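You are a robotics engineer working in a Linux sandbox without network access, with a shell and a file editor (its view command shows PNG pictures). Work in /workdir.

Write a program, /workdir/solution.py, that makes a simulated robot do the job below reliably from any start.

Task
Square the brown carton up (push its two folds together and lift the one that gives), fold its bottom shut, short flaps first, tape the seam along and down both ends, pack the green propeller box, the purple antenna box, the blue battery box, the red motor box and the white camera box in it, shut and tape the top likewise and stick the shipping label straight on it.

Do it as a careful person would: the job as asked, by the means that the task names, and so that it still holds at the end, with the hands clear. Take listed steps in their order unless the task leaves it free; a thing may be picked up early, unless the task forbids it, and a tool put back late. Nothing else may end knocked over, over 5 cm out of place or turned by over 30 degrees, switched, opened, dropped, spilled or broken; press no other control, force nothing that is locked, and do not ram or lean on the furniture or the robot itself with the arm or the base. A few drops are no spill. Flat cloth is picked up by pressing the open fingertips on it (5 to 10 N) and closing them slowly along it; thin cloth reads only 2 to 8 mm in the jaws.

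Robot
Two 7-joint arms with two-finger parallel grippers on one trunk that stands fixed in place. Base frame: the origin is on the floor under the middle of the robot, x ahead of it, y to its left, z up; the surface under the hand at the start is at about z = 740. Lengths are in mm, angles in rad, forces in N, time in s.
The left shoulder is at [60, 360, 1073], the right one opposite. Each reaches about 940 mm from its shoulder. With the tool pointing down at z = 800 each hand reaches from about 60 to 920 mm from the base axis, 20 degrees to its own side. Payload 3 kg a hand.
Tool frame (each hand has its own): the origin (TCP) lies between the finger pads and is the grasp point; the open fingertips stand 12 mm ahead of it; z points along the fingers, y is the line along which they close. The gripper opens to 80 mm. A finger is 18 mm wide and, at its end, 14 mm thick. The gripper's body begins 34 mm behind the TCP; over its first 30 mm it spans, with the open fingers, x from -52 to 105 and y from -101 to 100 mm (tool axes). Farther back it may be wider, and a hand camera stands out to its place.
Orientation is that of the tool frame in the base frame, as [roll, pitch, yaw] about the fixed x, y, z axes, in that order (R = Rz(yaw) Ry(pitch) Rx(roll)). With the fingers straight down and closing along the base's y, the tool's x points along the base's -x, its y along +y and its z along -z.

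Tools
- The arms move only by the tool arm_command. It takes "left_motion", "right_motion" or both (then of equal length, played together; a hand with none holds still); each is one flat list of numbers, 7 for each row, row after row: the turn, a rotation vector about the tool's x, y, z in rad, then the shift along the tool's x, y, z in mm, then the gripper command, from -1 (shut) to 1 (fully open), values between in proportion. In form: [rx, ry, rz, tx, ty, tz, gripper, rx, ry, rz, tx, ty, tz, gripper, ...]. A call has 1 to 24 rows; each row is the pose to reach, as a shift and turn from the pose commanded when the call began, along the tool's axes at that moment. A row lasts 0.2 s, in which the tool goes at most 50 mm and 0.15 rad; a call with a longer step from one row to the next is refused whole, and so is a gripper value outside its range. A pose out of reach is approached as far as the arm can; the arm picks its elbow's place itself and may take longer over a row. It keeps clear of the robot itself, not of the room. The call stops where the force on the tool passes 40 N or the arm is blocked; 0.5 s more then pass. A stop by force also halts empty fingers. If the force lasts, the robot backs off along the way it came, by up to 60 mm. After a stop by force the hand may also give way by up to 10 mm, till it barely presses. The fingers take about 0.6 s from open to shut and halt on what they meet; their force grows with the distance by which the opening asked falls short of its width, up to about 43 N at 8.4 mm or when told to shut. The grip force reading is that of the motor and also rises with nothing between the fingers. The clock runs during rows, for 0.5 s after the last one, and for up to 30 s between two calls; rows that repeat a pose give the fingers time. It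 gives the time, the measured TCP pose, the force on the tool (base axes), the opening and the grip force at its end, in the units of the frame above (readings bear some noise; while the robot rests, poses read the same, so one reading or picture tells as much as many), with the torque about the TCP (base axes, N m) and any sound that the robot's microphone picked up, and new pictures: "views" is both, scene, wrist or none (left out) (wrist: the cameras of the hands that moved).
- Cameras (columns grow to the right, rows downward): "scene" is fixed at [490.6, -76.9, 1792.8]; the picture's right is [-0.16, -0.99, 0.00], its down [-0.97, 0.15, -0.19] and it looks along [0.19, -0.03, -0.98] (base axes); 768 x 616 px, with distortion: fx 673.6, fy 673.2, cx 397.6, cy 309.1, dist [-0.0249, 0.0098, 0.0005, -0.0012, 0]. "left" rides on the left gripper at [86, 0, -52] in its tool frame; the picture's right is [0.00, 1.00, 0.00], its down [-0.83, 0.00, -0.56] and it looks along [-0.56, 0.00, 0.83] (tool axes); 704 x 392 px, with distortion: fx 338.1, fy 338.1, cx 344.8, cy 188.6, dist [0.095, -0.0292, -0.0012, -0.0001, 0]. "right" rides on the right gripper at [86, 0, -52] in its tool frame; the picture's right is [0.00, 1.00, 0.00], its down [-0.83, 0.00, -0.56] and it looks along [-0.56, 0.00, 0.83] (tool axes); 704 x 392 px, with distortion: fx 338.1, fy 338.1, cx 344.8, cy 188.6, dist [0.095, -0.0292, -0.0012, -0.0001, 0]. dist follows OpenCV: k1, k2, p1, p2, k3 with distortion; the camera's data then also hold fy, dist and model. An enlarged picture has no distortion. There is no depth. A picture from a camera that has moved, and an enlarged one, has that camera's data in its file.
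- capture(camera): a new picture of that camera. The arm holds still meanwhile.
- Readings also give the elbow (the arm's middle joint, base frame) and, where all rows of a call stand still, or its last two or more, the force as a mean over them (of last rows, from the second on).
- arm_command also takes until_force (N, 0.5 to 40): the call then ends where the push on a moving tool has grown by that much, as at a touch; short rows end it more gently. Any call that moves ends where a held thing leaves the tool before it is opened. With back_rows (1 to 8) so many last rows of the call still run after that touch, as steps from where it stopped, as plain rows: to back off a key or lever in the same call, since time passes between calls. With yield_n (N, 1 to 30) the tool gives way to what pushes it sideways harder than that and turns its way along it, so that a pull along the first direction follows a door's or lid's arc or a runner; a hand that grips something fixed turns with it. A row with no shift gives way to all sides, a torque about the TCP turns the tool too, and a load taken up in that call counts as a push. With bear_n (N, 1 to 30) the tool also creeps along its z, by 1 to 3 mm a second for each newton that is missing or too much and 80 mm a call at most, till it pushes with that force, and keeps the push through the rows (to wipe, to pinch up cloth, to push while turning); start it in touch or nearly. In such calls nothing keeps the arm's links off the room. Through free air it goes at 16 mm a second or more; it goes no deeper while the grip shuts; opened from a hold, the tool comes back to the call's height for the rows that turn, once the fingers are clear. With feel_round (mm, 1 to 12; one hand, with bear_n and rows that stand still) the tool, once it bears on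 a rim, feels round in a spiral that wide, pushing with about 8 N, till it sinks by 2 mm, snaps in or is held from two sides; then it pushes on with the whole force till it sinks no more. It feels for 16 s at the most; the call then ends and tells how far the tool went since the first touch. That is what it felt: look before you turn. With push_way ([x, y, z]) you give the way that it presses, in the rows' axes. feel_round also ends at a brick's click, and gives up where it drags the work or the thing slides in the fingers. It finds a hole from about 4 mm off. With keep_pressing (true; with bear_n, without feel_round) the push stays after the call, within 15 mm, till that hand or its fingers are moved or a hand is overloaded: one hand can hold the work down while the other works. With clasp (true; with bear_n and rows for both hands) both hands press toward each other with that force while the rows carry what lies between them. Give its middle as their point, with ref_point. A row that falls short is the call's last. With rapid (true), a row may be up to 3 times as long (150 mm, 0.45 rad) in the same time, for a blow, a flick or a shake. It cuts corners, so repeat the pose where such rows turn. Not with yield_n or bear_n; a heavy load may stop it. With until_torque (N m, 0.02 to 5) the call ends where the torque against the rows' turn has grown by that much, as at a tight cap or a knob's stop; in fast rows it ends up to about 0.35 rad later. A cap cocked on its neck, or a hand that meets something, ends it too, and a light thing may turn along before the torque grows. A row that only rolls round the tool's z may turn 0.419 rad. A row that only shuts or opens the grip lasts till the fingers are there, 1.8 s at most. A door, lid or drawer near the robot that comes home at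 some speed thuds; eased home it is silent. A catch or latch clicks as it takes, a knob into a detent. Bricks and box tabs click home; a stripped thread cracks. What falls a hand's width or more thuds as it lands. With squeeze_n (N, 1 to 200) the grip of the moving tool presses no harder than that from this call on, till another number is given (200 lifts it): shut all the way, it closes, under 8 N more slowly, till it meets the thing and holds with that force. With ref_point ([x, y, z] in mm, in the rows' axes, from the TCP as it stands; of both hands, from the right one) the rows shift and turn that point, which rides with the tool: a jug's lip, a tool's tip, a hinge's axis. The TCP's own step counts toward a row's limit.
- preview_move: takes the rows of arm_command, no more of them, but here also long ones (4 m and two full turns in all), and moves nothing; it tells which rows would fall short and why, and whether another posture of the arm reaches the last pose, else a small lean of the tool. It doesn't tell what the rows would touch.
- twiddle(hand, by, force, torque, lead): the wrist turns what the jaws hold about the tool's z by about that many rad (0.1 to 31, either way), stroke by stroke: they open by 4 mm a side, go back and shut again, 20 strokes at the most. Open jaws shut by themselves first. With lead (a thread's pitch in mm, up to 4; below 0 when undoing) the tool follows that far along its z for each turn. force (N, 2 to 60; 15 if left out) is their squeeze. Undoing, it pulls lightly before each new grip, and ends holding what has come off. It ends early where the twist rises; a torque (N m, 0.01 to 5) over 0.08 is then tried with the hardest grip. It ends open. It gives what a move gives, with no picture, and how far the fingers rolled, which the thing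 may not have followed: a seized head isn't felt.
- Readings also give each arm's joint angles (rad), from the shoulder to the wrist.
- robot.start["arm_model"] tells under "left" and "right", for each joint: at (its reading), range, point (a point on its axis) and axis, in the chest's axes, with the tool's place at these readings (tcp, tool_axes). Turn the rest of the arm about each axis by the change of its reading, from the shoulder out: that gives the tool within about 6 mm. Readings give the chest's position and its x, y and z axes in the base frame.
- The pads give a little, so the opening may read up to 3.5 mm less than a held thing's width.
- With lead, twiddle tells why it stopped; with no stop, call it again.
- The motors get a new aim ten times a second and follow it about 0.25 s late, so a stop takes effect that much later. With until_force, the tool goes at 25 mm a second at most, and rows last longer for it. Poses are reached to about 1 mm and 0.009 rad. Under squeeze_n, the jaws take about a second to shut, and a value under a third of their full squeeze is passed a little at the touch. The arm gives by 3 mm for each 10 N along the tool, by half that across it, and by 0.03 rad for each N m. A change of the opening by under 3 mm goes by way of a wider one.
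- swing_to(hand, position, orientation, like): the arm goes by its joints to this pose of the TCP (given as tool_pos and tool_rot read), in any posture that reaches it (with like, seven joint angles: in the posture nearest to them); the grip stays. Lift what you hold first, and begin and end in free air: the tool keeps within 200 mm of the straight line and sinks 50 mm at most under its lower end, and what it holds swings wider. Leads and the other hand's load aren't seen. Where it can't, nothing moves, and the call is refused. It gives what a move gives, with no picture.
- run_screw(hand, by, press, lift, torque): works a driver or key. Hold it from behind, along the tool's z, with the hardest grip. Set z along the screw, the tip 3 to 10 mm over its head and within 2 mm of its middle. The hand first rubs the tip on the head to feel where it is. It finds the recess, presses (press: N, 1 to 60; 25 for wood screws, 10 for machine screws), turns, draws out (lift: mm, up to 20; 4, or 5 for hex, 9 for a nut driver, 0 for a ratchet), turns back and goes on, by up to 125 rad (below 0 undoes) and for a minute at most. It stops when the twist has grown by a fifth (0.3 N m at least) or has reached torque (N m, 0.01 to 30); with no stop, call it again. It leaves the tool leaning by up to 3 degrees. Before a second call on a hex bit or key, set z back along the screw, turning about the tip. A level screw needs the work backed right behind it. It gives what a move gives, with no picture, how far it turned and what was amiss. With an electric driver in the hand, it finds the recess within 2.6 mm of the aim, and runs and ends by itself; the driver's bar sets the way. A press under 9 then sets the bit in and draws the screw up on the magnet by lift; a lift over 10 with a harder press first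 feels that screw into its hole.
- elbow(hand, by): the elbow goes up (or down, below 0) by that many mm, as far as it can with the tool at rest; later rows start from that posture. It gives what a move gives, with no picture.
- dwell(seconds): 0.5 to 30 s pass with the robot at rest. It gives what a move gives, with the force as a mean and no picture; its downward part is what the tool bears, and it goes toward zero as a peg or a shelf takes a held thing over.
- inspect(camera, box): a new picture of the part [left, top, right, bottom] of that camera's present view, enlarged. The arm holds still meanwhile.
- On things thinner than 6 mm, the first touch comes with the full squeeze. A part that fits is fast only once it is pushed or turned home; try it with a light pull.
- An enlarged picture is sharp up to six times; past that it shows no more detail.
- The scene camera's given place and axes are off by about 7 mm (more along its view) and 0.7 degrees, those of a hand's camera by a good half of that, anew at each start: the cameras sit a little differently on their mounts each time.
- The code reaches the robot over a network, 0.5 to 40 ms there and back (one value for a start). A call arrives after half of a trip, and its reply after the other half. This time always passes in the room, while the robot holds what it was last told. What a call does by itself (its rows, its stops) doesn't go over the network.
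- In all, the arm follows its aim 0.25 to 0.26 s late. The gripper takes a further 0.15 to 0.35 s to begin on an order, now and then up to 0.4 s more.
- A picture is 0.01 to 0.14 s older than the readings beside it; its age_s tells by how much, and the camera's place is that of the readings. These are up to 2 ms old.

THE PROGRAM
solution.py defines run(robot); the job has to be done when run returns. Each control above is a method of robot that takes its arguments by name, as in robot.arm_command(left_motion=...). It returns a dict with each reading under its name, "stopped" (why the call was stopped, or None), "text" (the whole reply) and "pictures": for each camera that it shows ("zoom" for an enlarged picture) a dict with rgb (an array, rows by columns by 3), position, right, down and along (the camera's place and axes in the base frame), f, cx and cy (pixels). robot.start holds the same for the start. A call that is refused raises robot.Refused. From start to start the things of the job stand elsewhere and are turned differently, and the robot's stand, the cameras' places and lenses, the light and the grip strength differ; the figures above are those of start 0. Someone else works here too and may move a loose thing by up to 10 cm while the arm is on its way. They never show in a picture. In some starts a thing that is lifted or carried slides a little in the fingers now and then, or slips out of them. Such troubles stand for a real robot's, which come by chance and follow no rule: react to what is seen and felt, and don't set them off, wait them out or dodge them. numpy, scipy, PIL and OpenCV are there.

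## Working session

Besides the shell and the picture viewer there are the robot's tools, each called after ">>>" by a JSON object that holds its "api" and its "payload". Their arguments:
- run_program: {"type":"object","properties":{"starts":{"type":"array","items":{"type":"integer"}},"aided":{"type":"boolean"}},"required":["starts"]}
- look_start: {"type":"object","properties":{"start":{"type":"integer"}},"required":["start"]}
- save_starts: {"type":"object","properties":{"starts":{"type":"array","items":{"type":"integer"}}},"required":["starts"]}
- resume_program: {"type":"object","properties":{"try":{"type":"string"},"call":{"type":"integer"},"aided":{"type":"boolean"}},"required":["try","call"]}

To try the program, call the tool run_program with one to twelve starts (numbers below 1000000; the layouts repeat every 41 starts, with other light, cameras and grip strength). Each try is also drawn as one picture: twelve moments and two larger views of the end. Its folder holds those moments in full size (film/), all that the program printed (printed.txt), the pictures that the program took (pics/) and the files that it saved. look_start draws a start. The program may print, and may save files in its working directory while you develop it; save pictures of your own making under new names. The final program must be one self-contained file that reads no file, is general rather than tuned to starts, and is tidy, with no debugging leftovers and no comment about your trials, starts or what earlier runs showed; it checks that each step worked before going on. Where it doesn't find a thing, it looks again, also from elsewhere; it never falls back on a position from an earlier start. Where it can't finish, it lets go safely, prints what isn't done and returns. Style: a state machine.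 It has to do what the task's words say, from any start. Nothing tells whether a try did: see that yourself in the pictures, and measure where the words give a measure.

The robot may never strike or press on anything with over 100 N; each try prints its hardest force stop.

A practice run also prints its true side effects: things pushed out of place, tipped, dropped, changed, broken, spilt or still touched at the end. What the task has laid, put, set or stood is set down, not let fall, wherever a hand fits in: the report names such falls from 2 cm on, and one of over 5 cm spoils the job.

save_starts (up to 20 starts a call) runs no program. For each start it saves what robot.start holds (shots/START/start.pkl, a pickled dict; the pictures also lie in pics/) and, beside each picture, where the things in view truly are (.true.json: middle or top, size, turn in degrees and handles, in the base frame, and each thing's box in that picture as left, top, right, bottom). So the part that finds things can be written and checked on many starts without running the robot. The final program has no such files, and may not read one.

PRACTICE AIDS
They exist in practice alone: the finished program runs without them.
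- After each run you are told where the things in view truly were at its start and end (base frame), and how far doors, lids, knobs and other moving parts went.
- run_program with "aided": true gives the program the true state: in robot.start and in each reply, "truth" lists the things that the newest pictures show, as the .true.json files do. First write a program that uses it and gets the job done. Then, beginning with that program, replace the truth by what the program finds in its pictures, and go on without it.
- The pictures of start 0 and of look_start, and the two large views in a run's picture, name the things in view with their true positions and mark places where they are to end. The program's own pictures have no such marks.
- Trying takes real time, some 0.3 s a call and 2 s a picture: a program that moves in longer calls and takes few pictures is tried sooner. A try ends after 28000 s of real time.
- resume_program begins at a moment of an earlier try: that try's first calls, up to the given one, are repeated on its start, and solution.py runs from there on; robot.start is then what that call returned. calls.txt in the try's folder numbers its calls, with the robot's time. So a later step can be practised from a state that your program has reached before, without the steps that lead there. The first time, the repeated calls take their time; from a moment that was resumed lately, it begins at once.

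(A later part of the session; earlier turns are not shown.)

View /workdir/dev/m0.png

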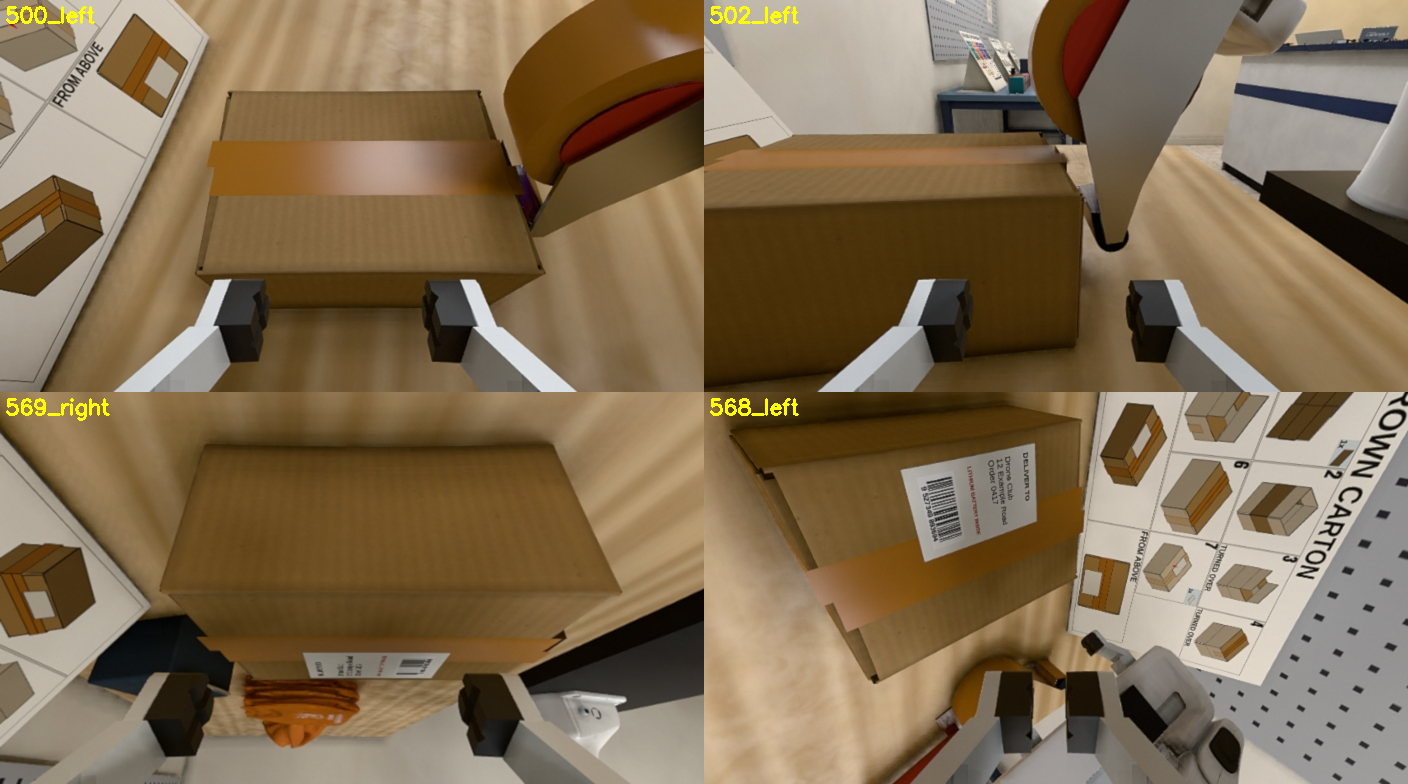

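```bash
cd /workdir; for f in e2 e3 e4; do echo "#### $f"; cat dev/$f.py; done; for r in 007 008 009 010; do echo "## $r"; cut -c1-200 runs/${r}_start21/printed.txt | head -40; done
```

```text
#### e2
def run(robot):
    A=Arms(robot); Fs(A)
    c=np.array([459,-196.5,860.]); W=rot(Z,3)
    def P(h,c,gap,psi,W=W,op=60):
        return tip(c+W@Y*SG[h]*(108.6+gap),W@side(h,68,psi),9)+(op,)
    A.both([(A.pose('left')[0]+[0,20,150],None)],[(A.pose('right')[0]+[0,-20,100],None)])
    A.both([P('left',c+[0,0,150],50,-45)],[P('right',c+[0,0,150],50,-45)]); A.show()
    A.both([P('left',c,30,-45)],[P('right',c,30,-45)]); A.show()
    for g in (10,3,0,-2,-4):
        A.both([P('left',c,g,-45)],[P('right',c,g,-45)],step=8,keep=g<3); Fs(A,'g%d'%g)
    snap(robot)
    up=np.array([0,0,70.])
    A.both([P('left',c+up,g,-45)],[P('right',c+up,g,-45)],keep=True,step=20); Fs(A,'up'); snap(robot)
    cs=[(c+up+[41*(1+np.sin(np.radians(p-45))),0,0],p) for p in range(-38,46,7)]+[(c+up+[41,0,0],45)]
    cs=[(c+up+[41*(p+45)/90,0,0],p) for p in np.linspace(-38,45,13)]
    A.both([P('left',q,g,p) for q,p in cs],[P('right',q,g,p) for q,p in cs],keep=True); Fs(A,'turned'); t=snap(robot)
    print({k:v.get('centre') for k,v in t.items() if k[0]=='c'})
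    q=c+[41,0,0]; q[2]=740+125.5+6
    A.both([P('left',q,g,45)],[P('right',q,g,45)],keep=True,step=15); Fs(A,'low')
    for k in range(4):
        q[2]-=2
        A.both([P('left',q,g,45)],[P('right',q,g,45)],keep=True); Fs(A,'low%d'%k)
        if A.force('left')[2]+A.force('right')[2]>3: break
    snap(robot)
    A.both([P('left',q,20,45),P('left',q+[0,0,100],80,45)],[P('right',q,20,45),P('right',q+[0,0,100],80,45)],keep=True,step=15); t=snap(robot)
    print({k:v.get('centre') for k,v in t.items() if k[0]=='c'})
#### e3
def run(robot):
    A=Arms(robot); Fs(A)
    c=np.array([456.5,-198.5,917.]); W=rot(Z,3.5)
    def P(h,th,r,a=68,off=0):
        s=SG[h]; t=np.radians(th)
        d=np.array([0,-s*np.sin(t),np.cos(t)]); n=np.array([0,s*np.cos(t),np.sin(t)])
        return tip(c+W@(Y*s*105+d*r+n*(3.6+off)),W@side(h,a),-9)+(6,)
    def to(seq,**kw):
        A.both([P('left',*q) for q in seq],[P('right',*q) for q in seq],step=15,**kw); Fs(A,str(seq[-1])); t=snap(robot); return t
    to([(0,40,68,50)])
    to([(0,40,68,15)])
    to([(0,40,68,8)])
    for th in (10,30,50,70,90,105):
        t=to([(th-d,np.interp(th,[0,50,90],[40,35,28])) for d in (10,5,0)],keep=True)
        r=robot.dwell(seconds=2); print('   mean',np.array(r['left_contact_force']),np.array(r['right_contact_force']),t.get('c left bottom flap',{}).get('centre'),t.get('c left bottom flap',{}).get('pivot'))
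    to([(90,28),(70,28),(50,28),(30,28),(10,28,68,10),(0,40,68,60)],keep=True)
    robot.dwell(seconds=10); snap(robot)
#### e4
def run(robot):
    A=Arms(robot); Fs(A)
    c=np.array([456.,-198.5,917.]); W=rot(Z,3.8)
    def P(h,th,r,off=0,up=0,y0=5,a=42):
        s=SG[h]; t=np.radians(th)
        d=np.array([-s*np.sin(t),0,np.cos(t)]); n=np.array([s*np.cos(t),0,np.sin(t)])
        return tip(c+W@(X*s*75+Y*s*y0+Z*up+d*r+n*(3.6+off)),W@side(h,a),-9,54)+(80,)
    def to(seq,**kw):
        A.both([P('left',*q) for q in seq],[P('right',*q) for q in seq],**kw); Fs(A,str(seq[-1])); t=snap(robot); return t
    A.both([(A.pose('left')[0]+[0,0,90],None)],[(A.pose('right')[0]+[0,0,90],None)])
    to([(0,60,30,60,60),(0,60,25,40)])
    to([(0,60,15)]); A.show()
    to([(0,60,10)])
    for th in (10,20,35,50,70,85,90):
        t=to([(th-d,np.interp(th,[0,50,90],[60,58,50])) for d in (8,4,0)],keep=True,step=15)
        r=robot.dwell(seconds=2); print('   mean',np.array(r['left_contact_force']),np.array(r['right_contact_force']),t.get('c back bottom flap',{}).get('centre'),t.get('c back bottom flap',{}).get('pivot'))
        if A.last['stopped']: break
    to([(70,50),(50,55),(30,58),(10,60,5),(0,60,20,40,60)],keep=True,step=15)
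    robot.dwell(seconds=10); snap(robot)
## 007
 left [ 515.7  128.4 1081.4] err [0. 0. 0.] F [-0.6  0.3  0.3] op 80.0 q [ 1.79 -1.3  -1.42  2.43 -0.56  0.69 -0.91]
 right [ 498.5 -200.6  998.1] err [-1.5 -0.6 -1.9] F [ 0.6  1.1 -0.4] op 80.1 q [ 0.19 -0.15  0.15  2.44  0.03  0.85  0.33]
 left [ 515.6  128.6 1082.4] err [-0.1  0.2  1. ] F [ 0.3 -0.6  0. ] op 80.0 q [ 1.79 -1.3  -1.42  2.43 -0.56  0.7  -0.91]
 right [ 500.4 -200.1 1000.6] err [ 0.4 -0.1  0.6] F [ 0.9  0.5 -0.4] op 80.1 q [ 0.3  -0.14  0.05  2.43  0.01  0.86 -1.23]
 left [477.4 -37.6 842.7] err [-0.91 -2.48 -2.91] F [-0.1 -0.2  0.6] op 80.0 q [ 1.59  0.57 -0.71  2.31  0.47  0.13  0.4 ]
 right [ 401.2 -499.2 1098.1] err [ 1.2  0.8 -1.9] F [-0.2  0.5  0.6] op 79.6 q [-0.1  -0.6  -0.25  2.56 -0.15  1.18 -0.25]
## 008
STOP stopped in row 4 (right hand): the force on the tool changed by as much as was asked; the commanded pose now lies on the row's line, as far along as the tool got
touch t=5.3 L [ 399.9  251.5 1100.6] F[ 0.2  0.9 -0.2] T[-0.01 -0.02 -0.02] o80.0 R [ 637.9 -235.7  764.9] F[-0.6  0.  -0.4] T[-0.01  0.   -0.03] o80.1 
drag t=7.9 L [ 399.9  251.6 1100.6] F[-0.2 -0.1  0.6] T[0.02 0.   0.03] o80.0 R [ 452.7 -265.2  764.9] F[ 5.6  1.2 13. ] T[ 0.02  0.2  -0.02] o79.4 
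time: 7.9
left_tool_pos: [399.9, 251.6, 1100.6]
left_tool_rot: [3.141, 0.0, 3.141]
left_contact_force: [-0.2, -0.1, 0.6]
left_torque: [0.02, 0.0, 0.03]
left_opening: 80.0
left_grasp_force: 0.1
left_joint angles: [0.276, -0.625, 0.03, 2.587, 0.019, 1.18, 0.293]
left_elbow: [-54.8, 388.2, 1380.1]
right_tool_pos: [452.7, -265.2, 764.9]
right_tool_rot: [-3.14, 0.001, -1.574]
right_contact_force: [5.6, 1.2, 13.0]
right_torque: [0.02, 0.2, -0.02]
right_opening: 79.4
right_grasp_force: 0.0
right_joint angles: [0.051, 0.354, 0.119, 2.658, -0.298, 0.136, -1.11]
right_elbow: [247.8, -337.8, 1340.8]
right joints allow a turn about the tool's z of: [4.189, -3.142]
chest position: [0.1, 0.1, 1073.2]
chest axes: [[1.0, 0.0, 0.0], [0.0, 1.0, -0.0001], [0.0, 0.0001, 1.0]]
SNAP   [c [461.0, -188.0, 742.0] y-90 t0] bw=178 bbf=0.4 lw=2 fbf=0.2 btf=0 ftf=0.1 lbf=0 ltf=0
at t=12.6 L [463.3 -54.9 760.1] F[-0.8  0.5  0.2] T[ 0.03 -0.02  0.  ] o50.1 R [ 456.4 -464.3  756.4] F[-0.7 -0.2  0.7] T[ 0.03 -0.03  0.01] o49.9 
near t=14.3 L [461.  -70.9 759.3] F[0.  0.3 0.7] T[-0.02 -0.04 -0.01] o50.1 R [ 457.9 -452.8  757.1] F[-0.2 -0.2  0.6] T[ 0.02 -0.02 -0.02] o49.9 
push 1 t=15.1 L [461.1 -70.7 759.3] F[ 1.  -0.6 -0.6] T[-0.04  0.01 -0.02] o50.1 R [ 458.3 -450.3  757.1] F[ 0.2 -0.5 -0.4] T[0.   0.   0.02] o49.9 
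push 2 t=15.8 L [461.  -70.7 759.3] F[-0.2  0.2  0.1] T[0.03 0.01 0.01] o50.1 R [ 458.6 -449.4  756.1] F[ 0.3  0.4 -0.2] T[ 0.   -0.02  0.04] o49.9 
push 3 t=16.6 L [461.1 -70.7 759.3] F[-0.2 -0.5  0.8] T[ 0.   -0.02 -0.01] o50.1 R [ 457.9 -448.1  756.1] F[-0.3  0.   0.4] T[-0.02 -0.01  0.03] o49.9 
push 4 t=17.3 L [461.1 -70.7 759.3] F[ 0.3 -0.4 -1. ] T[-0.01  0.01  0.01] o50.1 R [ 457.9 -447.   756.2] F[0.  0.1 0.6] T[-0.03 -0.02 -0.01] o49.9 
SNAP   [c [461.0, -183.0, 742.0] y-90 t0] lw=2 bw=178 ltf=0 lbf=0 bbf=0.4 ftf=0.1 fbf=0.2 btf=0
arc 3 t=18.3 L [461.1 -70.7 759.3] F[ 0.3  0.  -1.2] T[0. 0. 0.] o50.1 R [ 458.4 -448.3  763.7] F[-0.6 -0.5  0.5] T[ 0.   -0.02  0.  ] o49.9 
arc 6 t=19.2 L [461.1 -70.7 759.3] F[-0.9 -0.5  0.3] T[ 0.   -0.04  0.  ] o50.1 R [ 458.7 -447.2  771.8] F[ 0.  -0.2  0.5] T[ 0.01  0.   -0.03] o49.9 
arc 10 t=20.1 L [461.1 -70.7 759.3] F[ 0.6 -0.2  0.9] T[ 0.02  0.   -0.03] o50.1 R [ 457.4 -446.6  782.1] F[ 0.3  0.1 -1.4] T[0. 0. 0.] o49.9 
SNAP   [c [461.0, -183.0, 742.0] y-90 t0] lw=2 bw=178 ltf=0 lbf=0 ftf=0.1 fbf=0.2 bbf=0.4 btf=0
arc 15 t=21.4 L [461.1 -70.8 759.2] F[-0.3  0.2 -0.6] T[ 0.    0.   -0.01] o50.1 R [ 458.3 -443.8  793.2] F[-0.1 -0.5  0. ] T[ 0.02 -0.02 -0.02] o49.9 
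arc 20 t=22.5 L [461.2 -70.7 759.2] F[ 0.2 -0.3 -0.7] T[-0.03  0.    0.02] o50.1 R [ 459.1 -440.   805.2] F[-0.2 -0.6 -0.5] T[0.01 0.03 0.03] o49.9 
arc 30 t=24.0 L [461.1 -70.7 759.3] F[-0.2  0.3 -0.8] T[ 0.03  0.01 -0.03] o50.1 R [ 458.2 -428.9  827.5] F[ 0.3 -0.2 -0.7] T[ 0.02  0.01 -0.01] o49.9 
arc 45 t=26.2 L [461.3 -70.8 759.1] F[0.7 0.1 0.7] T[0.02 0.   0.  ] o50.1 R [ 458.4 -404.7  856.2] F[ 0.5 -0.1 -1.3] T[-0.01  0.01 -0.02] o49.9 
SNAP   [c [461.0, -183.0, 742.0] y-90 t0] lw=2 ltf=0 lbf=0 bw=178 ftf=0.1 fbf=0.2 bbf=0.4 btf=0
## 009
STOP stopped in row 6 (right hand): the force on the tool changed by as much as was asked; the commanded pose now lies on the row's line, as far along as the tool got
touch t=16.0 L [461.9 -69.7 760.1] F[0.4 1.1 1.8] T[ 0.01  0.04 -0.01] o50.2 R [ 459.2 -442.8  755.4] F[-0.1 -1.   0.2] T[ 0.05 -0.01 -0.01] o50.2 
 0.066, 2.641, -0.199, 0.119, -1.628]
right_elbow: [246.7, -415.4, 1334.6]
right joints allow a turn about the tool's z of: [4.712, -2.618]
chest position: [0.1, 0.0, 1073.2]
chest axes: [[1.0, 0.0, 0.0], [0.0, 1.0, 0.0], [0.0, 0.0, 1.0]]
stopped in row 6 (right hand): the force on the tool changed by as much as was asked; the commanded pose now lies on the row's line, as far along as the tool got
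push t=16.7 L [461.9 -69.6 760. ] F[0.4 0.4 1.6] T[ 0.    0.06 -0.05] o50.2 R [ 458.5 -442.1  755.5] F[-0.7 -2.9  0.4] T[-0.07 -0.02 -0.01] o50.2 
arc 3 t=17.6 R [ 458.3 -441.5  762.7] F[ 0.6  0.7 -0.4] T[-0.04 -0.02  0.04] o50.2 
arc 6 t=18.6 R [ 459.3 -440.7  770. ] F[ 0.1  0.  -0.1] T[ 0.   -0.02 -0.06] o50.2 
arc 10 t=19.5 R [ 459.6 -439.7  780.2] F[0.3 0.  0.3] T[ 0.01  0.03 -0.01] o50.2 
SNAP   [c [460.0, -178.0, 742.0] y-90 t0] lw=2 ltf=0 bw=178 lbf=0 ftf=0.1 fbf=0.1 bbf=0.4 btf=0
arc 15 t=20.7 R [ 459.2 -436.9  791.9] F[0.8 0.  0.3] T[ 0.03 -0.02 -0.04] o50.2 
arc 20 t=21.9 R [ 458.9 -432.6  804.9] F[ 0.2 -0.1  0.5] T[-0.01  0.04 -0.02] o50.2 
arc 30 t=23.4 R [ 459.5 -422.5  826. ] F[-0.1 -0.1  0.2] T[0.   0.02 0.01] o50.2 
arc 45 t=25.5 R [ 460.  -399.1  854.5] F[ 0.7  0.1 -0.6] T[-0.01 -0.01  0.02] o50.2 
SNAP   [c [460.0, -179.0, 742.0] y-90 t0] lw=2 ltf=0 lbf=0 bw=178 ftf=0.1 fbf=0.1 bbf=0.4 btf=0
arc 60 t=27.7 R [ 458.2 -368.   876.7] F[ 0.2 -0.2  0.3] T[0.   0.01 0.  ] o50.2 
arc 75 t=29.9 R [ 459.  -331.9  889.8] F[ 0.  -0.2 -0.1] T[-0.04 -0.02 -0.03] o50.2 
SNAP   [c [460.0, -179.0, 742.0] y-90 t0] lw=2 ltf=0 lbf=0 bw=178 ftf=0.1 fbf=0.1 bbf=0.4 btf=0
## 010
STOP stopped in row 4 (left hand): the force on the tool changed by as much as w
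table t=15.7 L [461.1 -69.9 755. ] F[0.3 0.7 0.1] T[0.01 0.03 0.  ] o50.2 R [ 458.1 -452.8  757.5] F[-0.4  0.5  0.1] T[ 0.   -0.03  0.01] o50.2 
 t=16.4 L [460.1 -70.2 755.1] F[-0.7  0.1  0.1] T[ 0.01 -0.04  0.  ] o50.2 R [ 459.9 -449.3  752.4] F[-0.9 -2.   0.7] T[-0.05 -0.01  0.  ] o50.2 
STOP stopped in row 5 (right hand): the force on the tool changed by as much as 
touch t=18.0 L [460.8 -67.1 756.5] F[1.1 0.5 1.8] T[-0.01 -0.01  0.01] o50.2 R [ 459.8 -443.4  752.9] F[-0.7 -0.3  0.7] T[ 0.   -0.03  0.02] o50.2 
push t=18.7 L [460.9 -66.7 756.4] F[0.5 1.7 2.6] T[-0.01  0.   -0.02] o50.2 R [ 459.5 -442.9  753. ] F[-0.4 -2.7 -1.9] T[ 0.   -0.04  0.09] o50.2 
push t=19.4 L [460.8 -65.9 756.5] F[0.3 2.1 2.5] T[ 0.01  0.   -0.03] o50.2 R [ 459.8 -441.9  753. ] F[ 0.  -4.2 -0.1] T[-0.04  0.    0.15] o50.1 
push t=20.2 L [461.  -65.4 756.5] F[0.6 3.3 1.8] T[ 0.   -0.03  0.  ] o50.2 R [ 460.3 -441.4  753. ] F[ 0.3 -5.2  0.6] T[-0.04  0.    0.13] o50.1 
push t=20.9 L [461.4 -64.6 756.4] F[-0.9  6.7  2.6] T[ 0.01 -0.06 -0.07] o50.2 R [ 460.2 -440.1  753.1] F[-0.1 -6.9 -0.6] T[-0.07  0.01  0.15] o50.2 
arc 2 t=21.6 R [ 460.3 -439.4  757.1] F[ 0.  -8.   0.5] T[-0.02  0.02  0.13] o50.2 
arc 4 t=22.4 R [ 461.3 -439.1  762.3] F[-1.5 -8.1 -0.1] T[-0.05 -0.02  0.22] o50.1 
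arc 6 t=23.1 R [ 461.3 -438.8  767.8] F[-0.8 -7.8 -0.7] T[-0.07 -0.06  0.18] o50.2 
arc 10 t=24.1 R [ 460.1 -437.8  777.5] F[ 0.1 -6.4 -0.7] T[-0.03  0.03  0.2 ] o50.2 
SNAP   [c [461.0, -175.0, 749.0] y-90 t4] lw=2 rw=2 bw=178 ltf=0 rbf=-0 lbf=0 rtf=-0 ftf=0.1 bbf=0.4
arc 15 t=25.3 R [ 461.1 -436.2  788.9] F[ -0.3 -11.    0.2] T[-0.05  0.    0.24] o49.9 
arc 20 t=26.4 R [ 462.1 -433.6  800.3] F[  0.6 -13.9   1.6] T[-0.1   0.04  0.26] o49.9 
arc 30 t=28.0 R [ 461.2 -424.5  826.5] F[ -0.2 -24.3   5.2] T[-0.13  0.17  0.36] o49.9 
STOP stopped in row 8 (right hand): the force on the tool passed its limit at 41
arc 45 t=29.9 R [ 460.7 -411.7  850.9] F[-0.5 -0.6 -0.2] T[-0.03  0.02  0.01] o50.2 
SNAP   [c [462.0, -163.0, 742.0] y-90 t0] lw=2 ltf=0 lbf=0 rw=2 bw=178 ftf=0 fbf=0.1 rbf=-0.1 rtf=0.1
arc 60 t=32.7 R [ 460.6 -364.4  875.4] F[-0.3 -0.2  0.4] T[-0.04  0.02  0.01] o50.2 
arc 75 t=34.8 R [ 459.7 -330.   887.9] F[-0.1 -0.4 -0.1] T[-0.01  0.   -0.03] o50.2 
SNAP   [c [462.0, -163.0, 742.0] y-90 t0] lw=2 ltf=0 lbf=0 bw=178 ftf=0 fbf=0.1 rw=2 bbf=0.5 btf=0.3
```

```bash
cd /workdir; for r in 011 012 013; do echo "## $r"; n=$(grep -n 'def run' runs/${r}_start21/solution.py | tail -1 | cut -d: -f1); sed -n "$((n-0)),\$p" runs/${r}_start21/solution.py | cut -c1-240 | head -60; cut -c1-170 runs/${r}_start21/printed.txt | head -44; done
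```

```text
## 011
def run(robot):
    A=Arms(robot)
    c=np.array([461,-183,740.]); RR=rot(Z,90)@DOWN
    RL=RR
    lf=c+[0,105,0]; rf=c+[0,-255,0]
    A.go('left',tip(lf+[0,5,20],RL,9),tip(lf+[0,5,3],RL,9))
    A.go('left',tip(lf+[0,2,1],RL,9))
    A.go('right',tip(rf+[0,-2,1],RR,-9)); Fs(A)
    p=A.cmd['right'][0]; q=A.cmd['left'][0]
    for i in range(1,20):
        d=2+1.2*i
        A.both([(q+[0,-d,0],None)],[(p+[0,d,min(8,max(0,(i-4)*2))],None)],keep=True); Fs(A,'push')
        f=-A.force('right')[1]
        if f>15:
            t=snap(robot)
            if t['c left wall']['now']>6: break
        if f>36 or A.last['stopped']: break
 t=17.9 L [460.6 -66.3 752.4] F[ 0.8  0.6 -0.1] T[ 0.04  0.   -0.01] o50.2 R [ 460.6 -448.3  752.6] F[-0.2 -0.8  1.4] T[ 0.02 -0.02  0.03] o49.6 
push t=18.7 L [460.4 -68.5 752.6] F[0.  0.5 0.4] T[0.01 0.   0.03] o50.2 R [ 460.9 -446.7  752.5] F[-0.4 -3.6  3.3] T[0.   0.12 0.1 ] o50.3 
push t=19.4 L [461.5 -68.6 752.2] F[1.2 5.1 0.6] T[0.02 0.   0.11] o50.1 R [ 460.3 -446.2  752.8] F[-1.  -5.7  1.4] T[-0.05  0.    0.17] o50.3 
push t=20.1 L [461.8 -68.3 752.1] F[0.4 7.8 1.5] T[ 0.02 -0.05  0.14] o50.1 R [ 461.  -445.6  752.8] F[-1.6 -9.8 -0.2] T[-0.06  0.04  0.24] o50.3 
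push t=20.9 L [462.7 -68.4 752.7] F[0.9 9.9 0.1] T[ 0.08 -0.03  0.01] o50.1 R [ 460.9 -445.7  752.6] F[-1.3 -9.9  2.5] T[-0.05  0.01  0.27] o50.1 
push t=21.6 L [463.5 -68.5 752.4] F[ 0.3 13.6  0.9] T[ 0.11 -0.04 -0.03] o50.1 R [ 460.9 -446.1  754. ] F[ -1.3 -13.6  -0.5] T[-0.07 -0.02  0.27] o50.1 
push t=22.4 L [463.6 -68.3 752.4] F[ 0.9 16.9  0.6] T[ 0.11 -0.07 -0.08] o50.1 R [ 461.9 -445.7  756.4] F[ -1.3 -17.9   0.4] T[-0.1   0.04  0.37] o50.1 
SNAP   [c [462.0, -182.0, 743.0] y-90 t1] lw=3.4 rw=3.4 bw=176.6 ltf=0 rbf=0 lbf=0 rtf=-0 ftf=0.1
push t=23.2 L [463.9 -68.3 752.4] F[-1.5 20.5  2.5] T[ 0.09 -0.14 -0.01] o50.1 R [ 462.6 -445.6  758.5] F[ -2.1 -21.1   0.8] T[-0.14  0.08  0.44] o50.1 
SNAP   [c [462.0, -182.0, 743.0] y-90 t1] lw=4.3 rw=4.3 bw=175.7 ltf=0 rbf=0 lbf=0 rtf=-0 ftf=0.1
push t=24.0 L [464.  -68.2 752.4] F[-1.  23.5  3.5] T[ 0.14 -0.11 -0.12] o50.1 R [ 462.2 -445.2  760.5] F[ -0.5 -24.6  -0.4] T[-0.18  0.03  0.46] o50.1 
SNAP   [c [462.0, -182.0, 743.0] y-90 t1] lw=5 rw=5 bw=175 ltf=0 rbf=0 lbf=0 rtf=-0 ftf=0.1
push t=24.8 L [464.  -68.3 752.4] F[-0.9 25.7  2.5] T[ 0.13 -0.1  -0.08] o50.1 R [ 462.7 -445.2  760.5] F[ -2.4 -27.5   1.5] T[-0.21  0.09  0.52] o50.1 
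SNAP   [c [462.0, -182.0, 743.0] y-90 t1] lw=5 rw=5 bw=175 ltf=0 rbf=0 lbf=0 rtf=-0 ftf=0.1
push t=25.6 L [464.  -68.3 752.4] F[-1.4 28.3  3.5] T[ 0.13 -0.11 -0.1 ] o50.1 R [ 462.5 -445.2  761.5] F[ -2.7 -29.1   0.9] T[-0.21  0.08  0.55] o50.1 
SNAP   [c [462.0, -182.0, 743.0] y-90 t1] lw=5.4 rw=5.4 bw=174.6 ltf=0 rbf=0 lbf=0 rtf=-0 ftf=0.1
push t=26.4 L [464.4 -68.4 752.4] F[-2.6 34.3  7.7] T[ 0.18 -0.22 -0.12] o50.1 R [ 462.4 -444.9  762.1] F[ -0.7 -32.1   1. ] T[-0.26  0.14  0.58] o50.1 
SNAP   [c [462.0, -182.0, 743.0] y-90 t1] lw=5.6 rw=5.6 bw=174.4 ltf=0 rbf=0 lbf=0 rtf=-0 ftf=0.1
push t=27.2 L [464.4 -68.5 752.4] F[-4.1 36.   7.7] T[ 0.2  -0.13 -0.16] o50.1 R [ 462.3 -444.9  762. ] F[ -1.7 -35.4   1.7] T[-0.3   0.09  0.62] o50.1 
SNAP   [c [462.0, -182.0, 743.0] y-90 t1] lw=5.6 rw=5.6 bw=174.4 ltf=0 rbf=0 lbf=0 rtf=-0 ftf=0.1
push t=28.0 L [464.4 -68.5 752.5] F[-3.1 37.9  6.7] T[ 0.18 -0.13 -0.22] o50.1 R [ 462.3 -444.9  761.9] F[ -0.9 -38.9   1.4] T[-0.27  0.06  0.68] o50.1 
SNAP   [c [462.0, -182.0, 743.0] y-90 t1] lw=5.6 rw=5.6 bw=174.4 ltf=0 rbf=0 lbf=0 rtf=-0 ftf=0.1
## 012
def run(robot):
    A=Arms(robot)
    c=np.array([461,-183,740.]); RR=rot(Z,90)@DOWN
    RL=RR
    lf=c+[0,105,0]; rf=c+[0,-255,0]
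    A.go('left',tip(lf+[0,5,20],RL,9),tip(lf+[0,5,3],RL,9))
    A.go('left',tip(lf+[0,2,1],RL,9))
    A.go('right',tip(rf+[0,-2,1],RR,-9)); Fs(A)
    p=A.cmd['right'][0]; q=A.cmd['left'][0]
    d=11
    A.both([(q+[0,-d,0],None)],[(p+[0,d,2],None)],keep=True,step=3); Fs(A,'push')
    for a in (3,6,10,15,20,30,45,60,75,80):
        r=147; dd=d*max(.25,1-a/25); t=np.clip(a-15,0,48); RL=rot(X,-t)@RR
        e=lf+[0,2-dd+18*np.cos(np.radians(t))*min(1,t/30),1+18*np.sin(np.radians(t))]; e[1]=lf[1]+2-dd
        A.both([tip(e,RL,9)],[(p+[0,dd+r-r*np.cos(np.radians(a)),r*np.sin(np.radians(a))-a*.1],RR)],step=8,turn=.06,keep=True); Fs(A,'arc %d'%a)
        if a in(10,30,60,80): snap(robot)
    A.go('right',(A.cmd['right'][0]+[0,-60,0],None),step=10); snap(robot)
    robot.dwell(seconds=5); snap(robot)
 t=17.9 L [460.7 -65.9 752.4] F[0.5 1.  0.8] T[ 0.05  0.08 -0.02] o50.4 R [ 461.1 -448.3  752.2] F[-0.3 -0.3  2.9] T[-0.01 -0.05  0.01] o50.2 
push t=19.3 L [463.6 -68.5 752.2] F[-2.4 22.3  6. ] T[ 0.16  0.1  -0.27] o50.4 R [ 462.1 -445.5  755.4] F[ -1.7 -21.9  -0.8] T[-0.11  0.1   0.26] o50.2 
arc 3 t=20.0 L [463.7 -68.5 752.2] F[-1.6 20.7  4.7] T[ 0.14  0.12 -0.23] o50.4 R [ 461.6 -445.3  760.4] F[  0.4 -20.4   0.4] T[-0.14  0.05  0.24] o50.2 
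arc 6 t=20.8 L [463.6 -68.4 752.2] F[ 0.7 18.   3.2] T[ 0.05  0.13 -0.24] o50.4 R [ 462.4 -445.   767.7] F[  0.9 -17.5   0.1] T[-0.13  0.06  0.23] o50.2 
arc 10 t=21.7 L [463.6 -68.3 752.2] F[-0.9 12.1  1.5] T[ 0.07  0.02 -0.15] o50.4 R [ 461.3 -444.4  777.3] F[  0.3 -13.7   0.8] T[-0.09  0.04  0.06] o50.2 
SNAP   [c [462.0, -182.0, 749.0] y-90 t4] lw=2 rw=2 bw=178 ltf=0 rbf=0 rtf=-0 lbf=0 ftf=0.1
arc 15 t=22.7 L [463.  -67.4 752.6] F[1.  9.  1.4] T[ 0.06  0.01 -0.1 ] o50.3 R [ 461.8 -442.9  788.6] F[ 0.1 -9.5  0.1] T[-0.06  0.08  0.07] o50.2 
arc 20 t=23.6 L [462.  -64.7 753.1] F[-1.1  6.   0.6] T[ 0.07 -0.03 -0.09] o50.0 R [ 460.7 -439.4  801.6] F[ 0.4 -7.4  0.1] T[-0.07  0.08  0.11] o50.2 
arc 30 t=25.0 L [462.8 -60.  754. ] F[ 0.8 15.5  1.4] T[ 0.21  0.1  -0.05] o50.0 R [ 461.9 -432.6  823.7] F[ -0.4 -19.2   3.2] T[-0.08  0.09  0.19] o50.2 
SNAP   [c [461.0, -174.0, 766.0] y-90 t11] lw=2 rw=2 bw=178 ltf=0 rbf=-0 rtf=-0 lbf=0 ftf=0.1 bbf=0.4 btf=0
STOP stopped in row 5 (right hand): the force on the tool passed its limit at 42
arc 45 t=26.8 L [465.1 -48.9 755.3] F[-0.9  0.  -1.2] T[-0.01  0.04  0.01] o49.8 R [ 463.9 -413.5  856.9] F[ 0.4 -0.3  0.4] T[-0.02  0.    0.  ] o49.9 
arc 60 t=28.5 L [461.6 -64.9 755.3] F[ 0.2 -0.7 -0.4] T[ 0.   -0.03  0.04] o49.8 R [ 460.9 -374.5  874.3] F[-0.3 -0.2 -0.6] T[-0.03  0.    0.02] o49.9 
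SNAP   [c [465.0, -178.0, 742.0] y-90 t0] lw=2 lbf=0.1 ltf=0 rw=2 bw=178 fbf=0 ftf=0.3 rbf=0 bbf=0.3
arc 75 t=30.2 L [461.8 -64.7 754.9] F[-1.   0.6  0.7] T[-0.03 -0.05 -0.04] o50.0 R [ 460.5 -338.5  887.5] F[ 0.1 -0.3  0.1] T[-0.01  0.04  0.01] o49.9 
arc 80 t=31.1 L [461.8 -64.6 755. ] F[-0.7  0.8 -0.2] T[-0.01  0.01  0.  ] o49.6 R [ 461.3 -326.3  890.3] F[-0.4 -0.6  0.5] T[ 0.01 -0.05  0.  ] o49.9 
SNAP   [c [465.0, -179.0, 742.0] y-90 t0] lw=2 lbf=0.1 ltf=0 bw=178 fbf=0 ftf=0.3 rw=2 bbf=0.3 btf=0.4
SNAP   [c [465.0, -179.0, 742.0] y-90 t0] lw=2 lbf=0.1 ltf=0 fbf=0 ftf=0.3 rw=2 bw=178 rbf=0 bbf=0.3
SNAP   [c [465.0, -179.0, 742.0] y-90 t0] lw=2 lbf=0.1 ltf=0 fbf=0 ftf=0.3 rw=2 bw=178 rbf=0 bbf=0.3
## 013
def run(robot):
    A=Arms(robot); RR=rot(Z,90)@DOWN
    c=np.array([461,-183,740.])
    for tl,hl,tr,hr,D in ((8,3.6,8,9,12),(8,3.6,8,7,12),(8,3.6,8,5,12),(8,2.6,8,10.5,12),(8,5.5,8,9,12),(0,1,0,1,12),(8,3.6,8,9,7)):
        lf=c+[0,105,0]; rf=c+[0,-255,0]
        RL=rot(X,-tl)@RR; RQ=rot(X,tr)@RR
        A.both([tip(lf+[0,6,hl+5],RL,9)],[tip(rf+[0,-6,hr+5],RQ,-9)])
        A.both([tip(lf+[0,3,hl],RL,9)],[tip(rf+[0,-3,hr],RQ,-9)])
        A.both([tip(lf+[0,2,hl],RL,9)],[tip(rf+[0,-2,hr],RQ,-9)])
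        p=A.cmd['right'][0]; q=A.cmd['left'][0]
        A.both([(q+[0,-D,0],None)],[(p+[0,D,0],None)],keep=True,step=3)
        print('==',tl,hl,tr,hr,D,'edges',A.pose('left')[0]+A.pose('left')[1]@[9,0,12],A.pose('right')[0]+A.pose('right')[1]@[-9,0,12],A.force('right'))
        A.go('right',(p+[0,D,8],None),keep=True,step=2); snap(robot,tag=str(A.force('right')))
        A.go('right',(p+[0,D+1,20],None),keep=True,step=3); t=snap(robot,tag=str(A.force('right')))
        A.go('right',(p+[0,D,0],None),keep=True,step=5)
        A.both([(q+[0,4,0],None)],[(p+[0,-4,0],None)],keep=True,step=5)
        t=snap(robot); c=np.array(t['c']['centre']); c[2]=740
== 8 3.6 8 9 12 edges [461.65 -78.33 742.92] [ 464.37 -436.52  752.17] [ -0.6 -23.6   1.2]
SNAP [ -1.3 -22.2   1.6]  [c [461.0, -183.0, 742.0] y-89 t0] lw=6.5 bw=173.5 ltf=0 lbf=0 btf=0 ftf=0.1 bbf=0.4 fbf=0.1 [red tape gun [625.0, -505.0, 769.0] y19 t0]
SNAP [ -0.9 -21.3   3. ]  [c [461.0, -183.0, 742.0] y-89 t0] lw=11.5 bw=168.5 ltf=0 lbf=0 btf=0 ftf=0.1 bbf=0.4 fbf=0.1 [red tape gun [625.0, -505.0, 769.0] y19 t0]
SNAP   [c [459.0, -183.0, 742.0] y-89 t0] lw=2 bw=178 ltf=0 lbf=0 ftf=0.1 btf=0 bbf=0.4 fbf=0.1 [red tape gun [625.0, -505.0, 769.0] y19 t0]
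== 8 3.6 8 7 12 edges [461.9  -78.19 743.68] [ 460.36 -436.43  749.06] [  0.8 -26.9  -1. ]
SNAP [  0.1 -25.4   0.1]  [c [460.0, -182.0, 742.0] y-90 t0] lw=5.4 bw=174.6 ltf=0 lbf=0 ftf=0.1 btf=0 bbf=0.4 fbf=0.1 [red tape gun [625.0, -505.0, 769.0] y19 t0]
SNAP [ -0.7 -22.    2.1]  [c [460.0, -182.0, 742.0] y-90 t0] lw=10.5 bw=169.6 ltf=0 lbf=0 ftf=0.1 btf=0 bbf=0.4 fbf=0.1 [red tape gun [625.0, -505.0, 769.0] y19 t0]
SNAP   [c [458.0, -180.0, 742.0] y-89 t0] lw=2 ltf=0 bw=178 lbf=0 ftf=0.1 fbf=0.1 bbf=0.4 btf=0 [red tape gun [625.0, -505.0, 769.0] y19 t0]
== 8 3.6 8 5 12 edges [460.26 -74.56 742.95] [ 458.93 -433.25  747.04] [ -0.8 -22.6  -0.6]
SNAP [ -0.8 -20.    1.3]  [c [461.0, -179.0, 744.0] y-90 t1] lw=2 bw=178 ltf=0 lbf=0 bbf=0.4 ftf=0.1 fbf=0.1 btf=0 [red tape gun [625.0, -505.0, 769.0] y19 t0]
SNAP [ -0.1 -22.1   1.7]  [c [461.0, -179.0, 742.0] y-90 t0] lw=10.2 bw=169.8 ltf=0 lbf=0 bbf=0.4 ftf=0.1 fbf=0.1 btf=0 [red tape gun [625.0, -505.0, 769.0] y19 t0]
SNAP   [c [458.0, -180.0, 742.0] y-90 t0] lw=2 bw=178 ltf=0 lbf=0 bbf=0.4 ftf=0.1 btf=0 fbf=0.1 [red tape gun [625.0, -505.0, 769.0] y19 t0]
STOP stopped in row 3 (left hand): the force on the tool passed its limit at 40 
== 8 2.6 8 10.5 12 edges [457.51 -75.21 742.7 ] [ 458.07 -434.56  751.63] [ 0.2 -0.1  0.7]
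SNAP [0.6 0.1 0.1]  [c [458.0, -180.0, 742.0] y-90 t0] lw=2 bw=178 lbf=0 ltf=0 bbf=0.4 btf=0 fbf=0.1 ftf=0.1 [red tape gun [625.0, -505.0, 769.0] y19 t0]
SNAP [-0.5 -0.6 -0.5]  [c [458.0, -180.0, 742.0] y-90 t0] lw=2 bw=178 lbf=0 ltf=0 bbf=0.4 btf=0 fbf=0.1 ftf=0.1 [red tape gun [625.0, -505.0, 769.0] y19 t0]
SNAP   [c [458.0, -180.0, 742.0] y-90 t0] lw=2 bw=178 ltf=0 lbf=0 bbf=0.4 btf=0 ftf=0.1 fbf=0.1 [red tape gun [625.0, -505.0, 769.0] y19 t0]
== 8 5.5 8 9 12 edges [461.15 -75.29 743.98] [ 459.46 -433.55  751.04] [ -0.6 -17.3  -0.2]
SNAP [  0.6 -18.3   0.1]  [c [460.0, -180.0, 742.0] y-90 t0] lw=5.2 bw=174.8 ltf=0 lbf=0 bbf=0.4 ftf=0.3 fbf=0.1 btf=0 [red tape gun [625.0, -505.0, 769.0] y19 t0]
SNAP [  0.7 -17.9   1.4]  [c [461.0, -181.0, 742.0] y-90 t0] lw=10.3 bw=169.7 ltf=0 lbf=0 bbf=0.4 ftf=0.3 fbf=0.1 btf=0 [red tape gun [625.0, -505.0, 769.0] y19 t0]
SNAP   [c [459.0, -181.0, 742.0] y-90 t0] lw=2 bw=178 ltf=0 lbf=0 bbf=0.4 ftf=0.3 fbf=0.1 btf=0 [red tape gun [625.0, -505.0, 769.0] y19 t0]
== 0 1 0 1 12 edges [459.77 -75.41 740.46] [ 458.79 -434.56  740.96] [ -0.8 -24.8   0.8]
SNAP [ -0.7 -24.7   0.7]  [c [460.0, -180.0, 744.0] y-90 t1] lw=2 bw=178 lbf=0 ltf=0 bbf=0.4 fbf=0.1 ftf=0.3 btf=0
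SNAP [  0.  -26.5   2.2]  [c [460.0, -179.0, 748.0] y-90 t3] lw=2 bw=178 lbf=0 ltf=0 fbf=0.1 bbf=0.4 ftf=0.3 btf=0
SNAP   [c [459.0, -180.0, 742.0] y-90 t0] lw=2 bw=178 lbf=0 ltf=0 bbf=0.4 fbf=0.1 ftf=0.3 btf=0
== 8 3.6 8 9 7 edges [459.27 -75.22 744.41] [ 457.65 -433.78  750.51] [ -0.4 -11.   -0.1]
SNAP [-1.  -8.3 -0.5]  [c [460.0, -180.0, 744.0] y-90 t1] lw=2.1 bw=177.9 lbf=0 ltf=0 fbf=0.1 bbf=0.4 ftf=0.3 btf=0
SNAP [  0.1 -11.2   0.9]  [c [460.0, -179.0, 747.0] y-90 t3] lw=3.4 bw=176.7 lbf=0 ltf=0 fbf=0.1 bbf=0.4 ftf=0.3 btf=0
SNAP   [c [459.0, -180.0, 742.0] y-90 t0] lw=2 bw=178 lbf=0 ltf=0 bbf=0.4 fbf=0.1 btf=0 ftf=0.3
```

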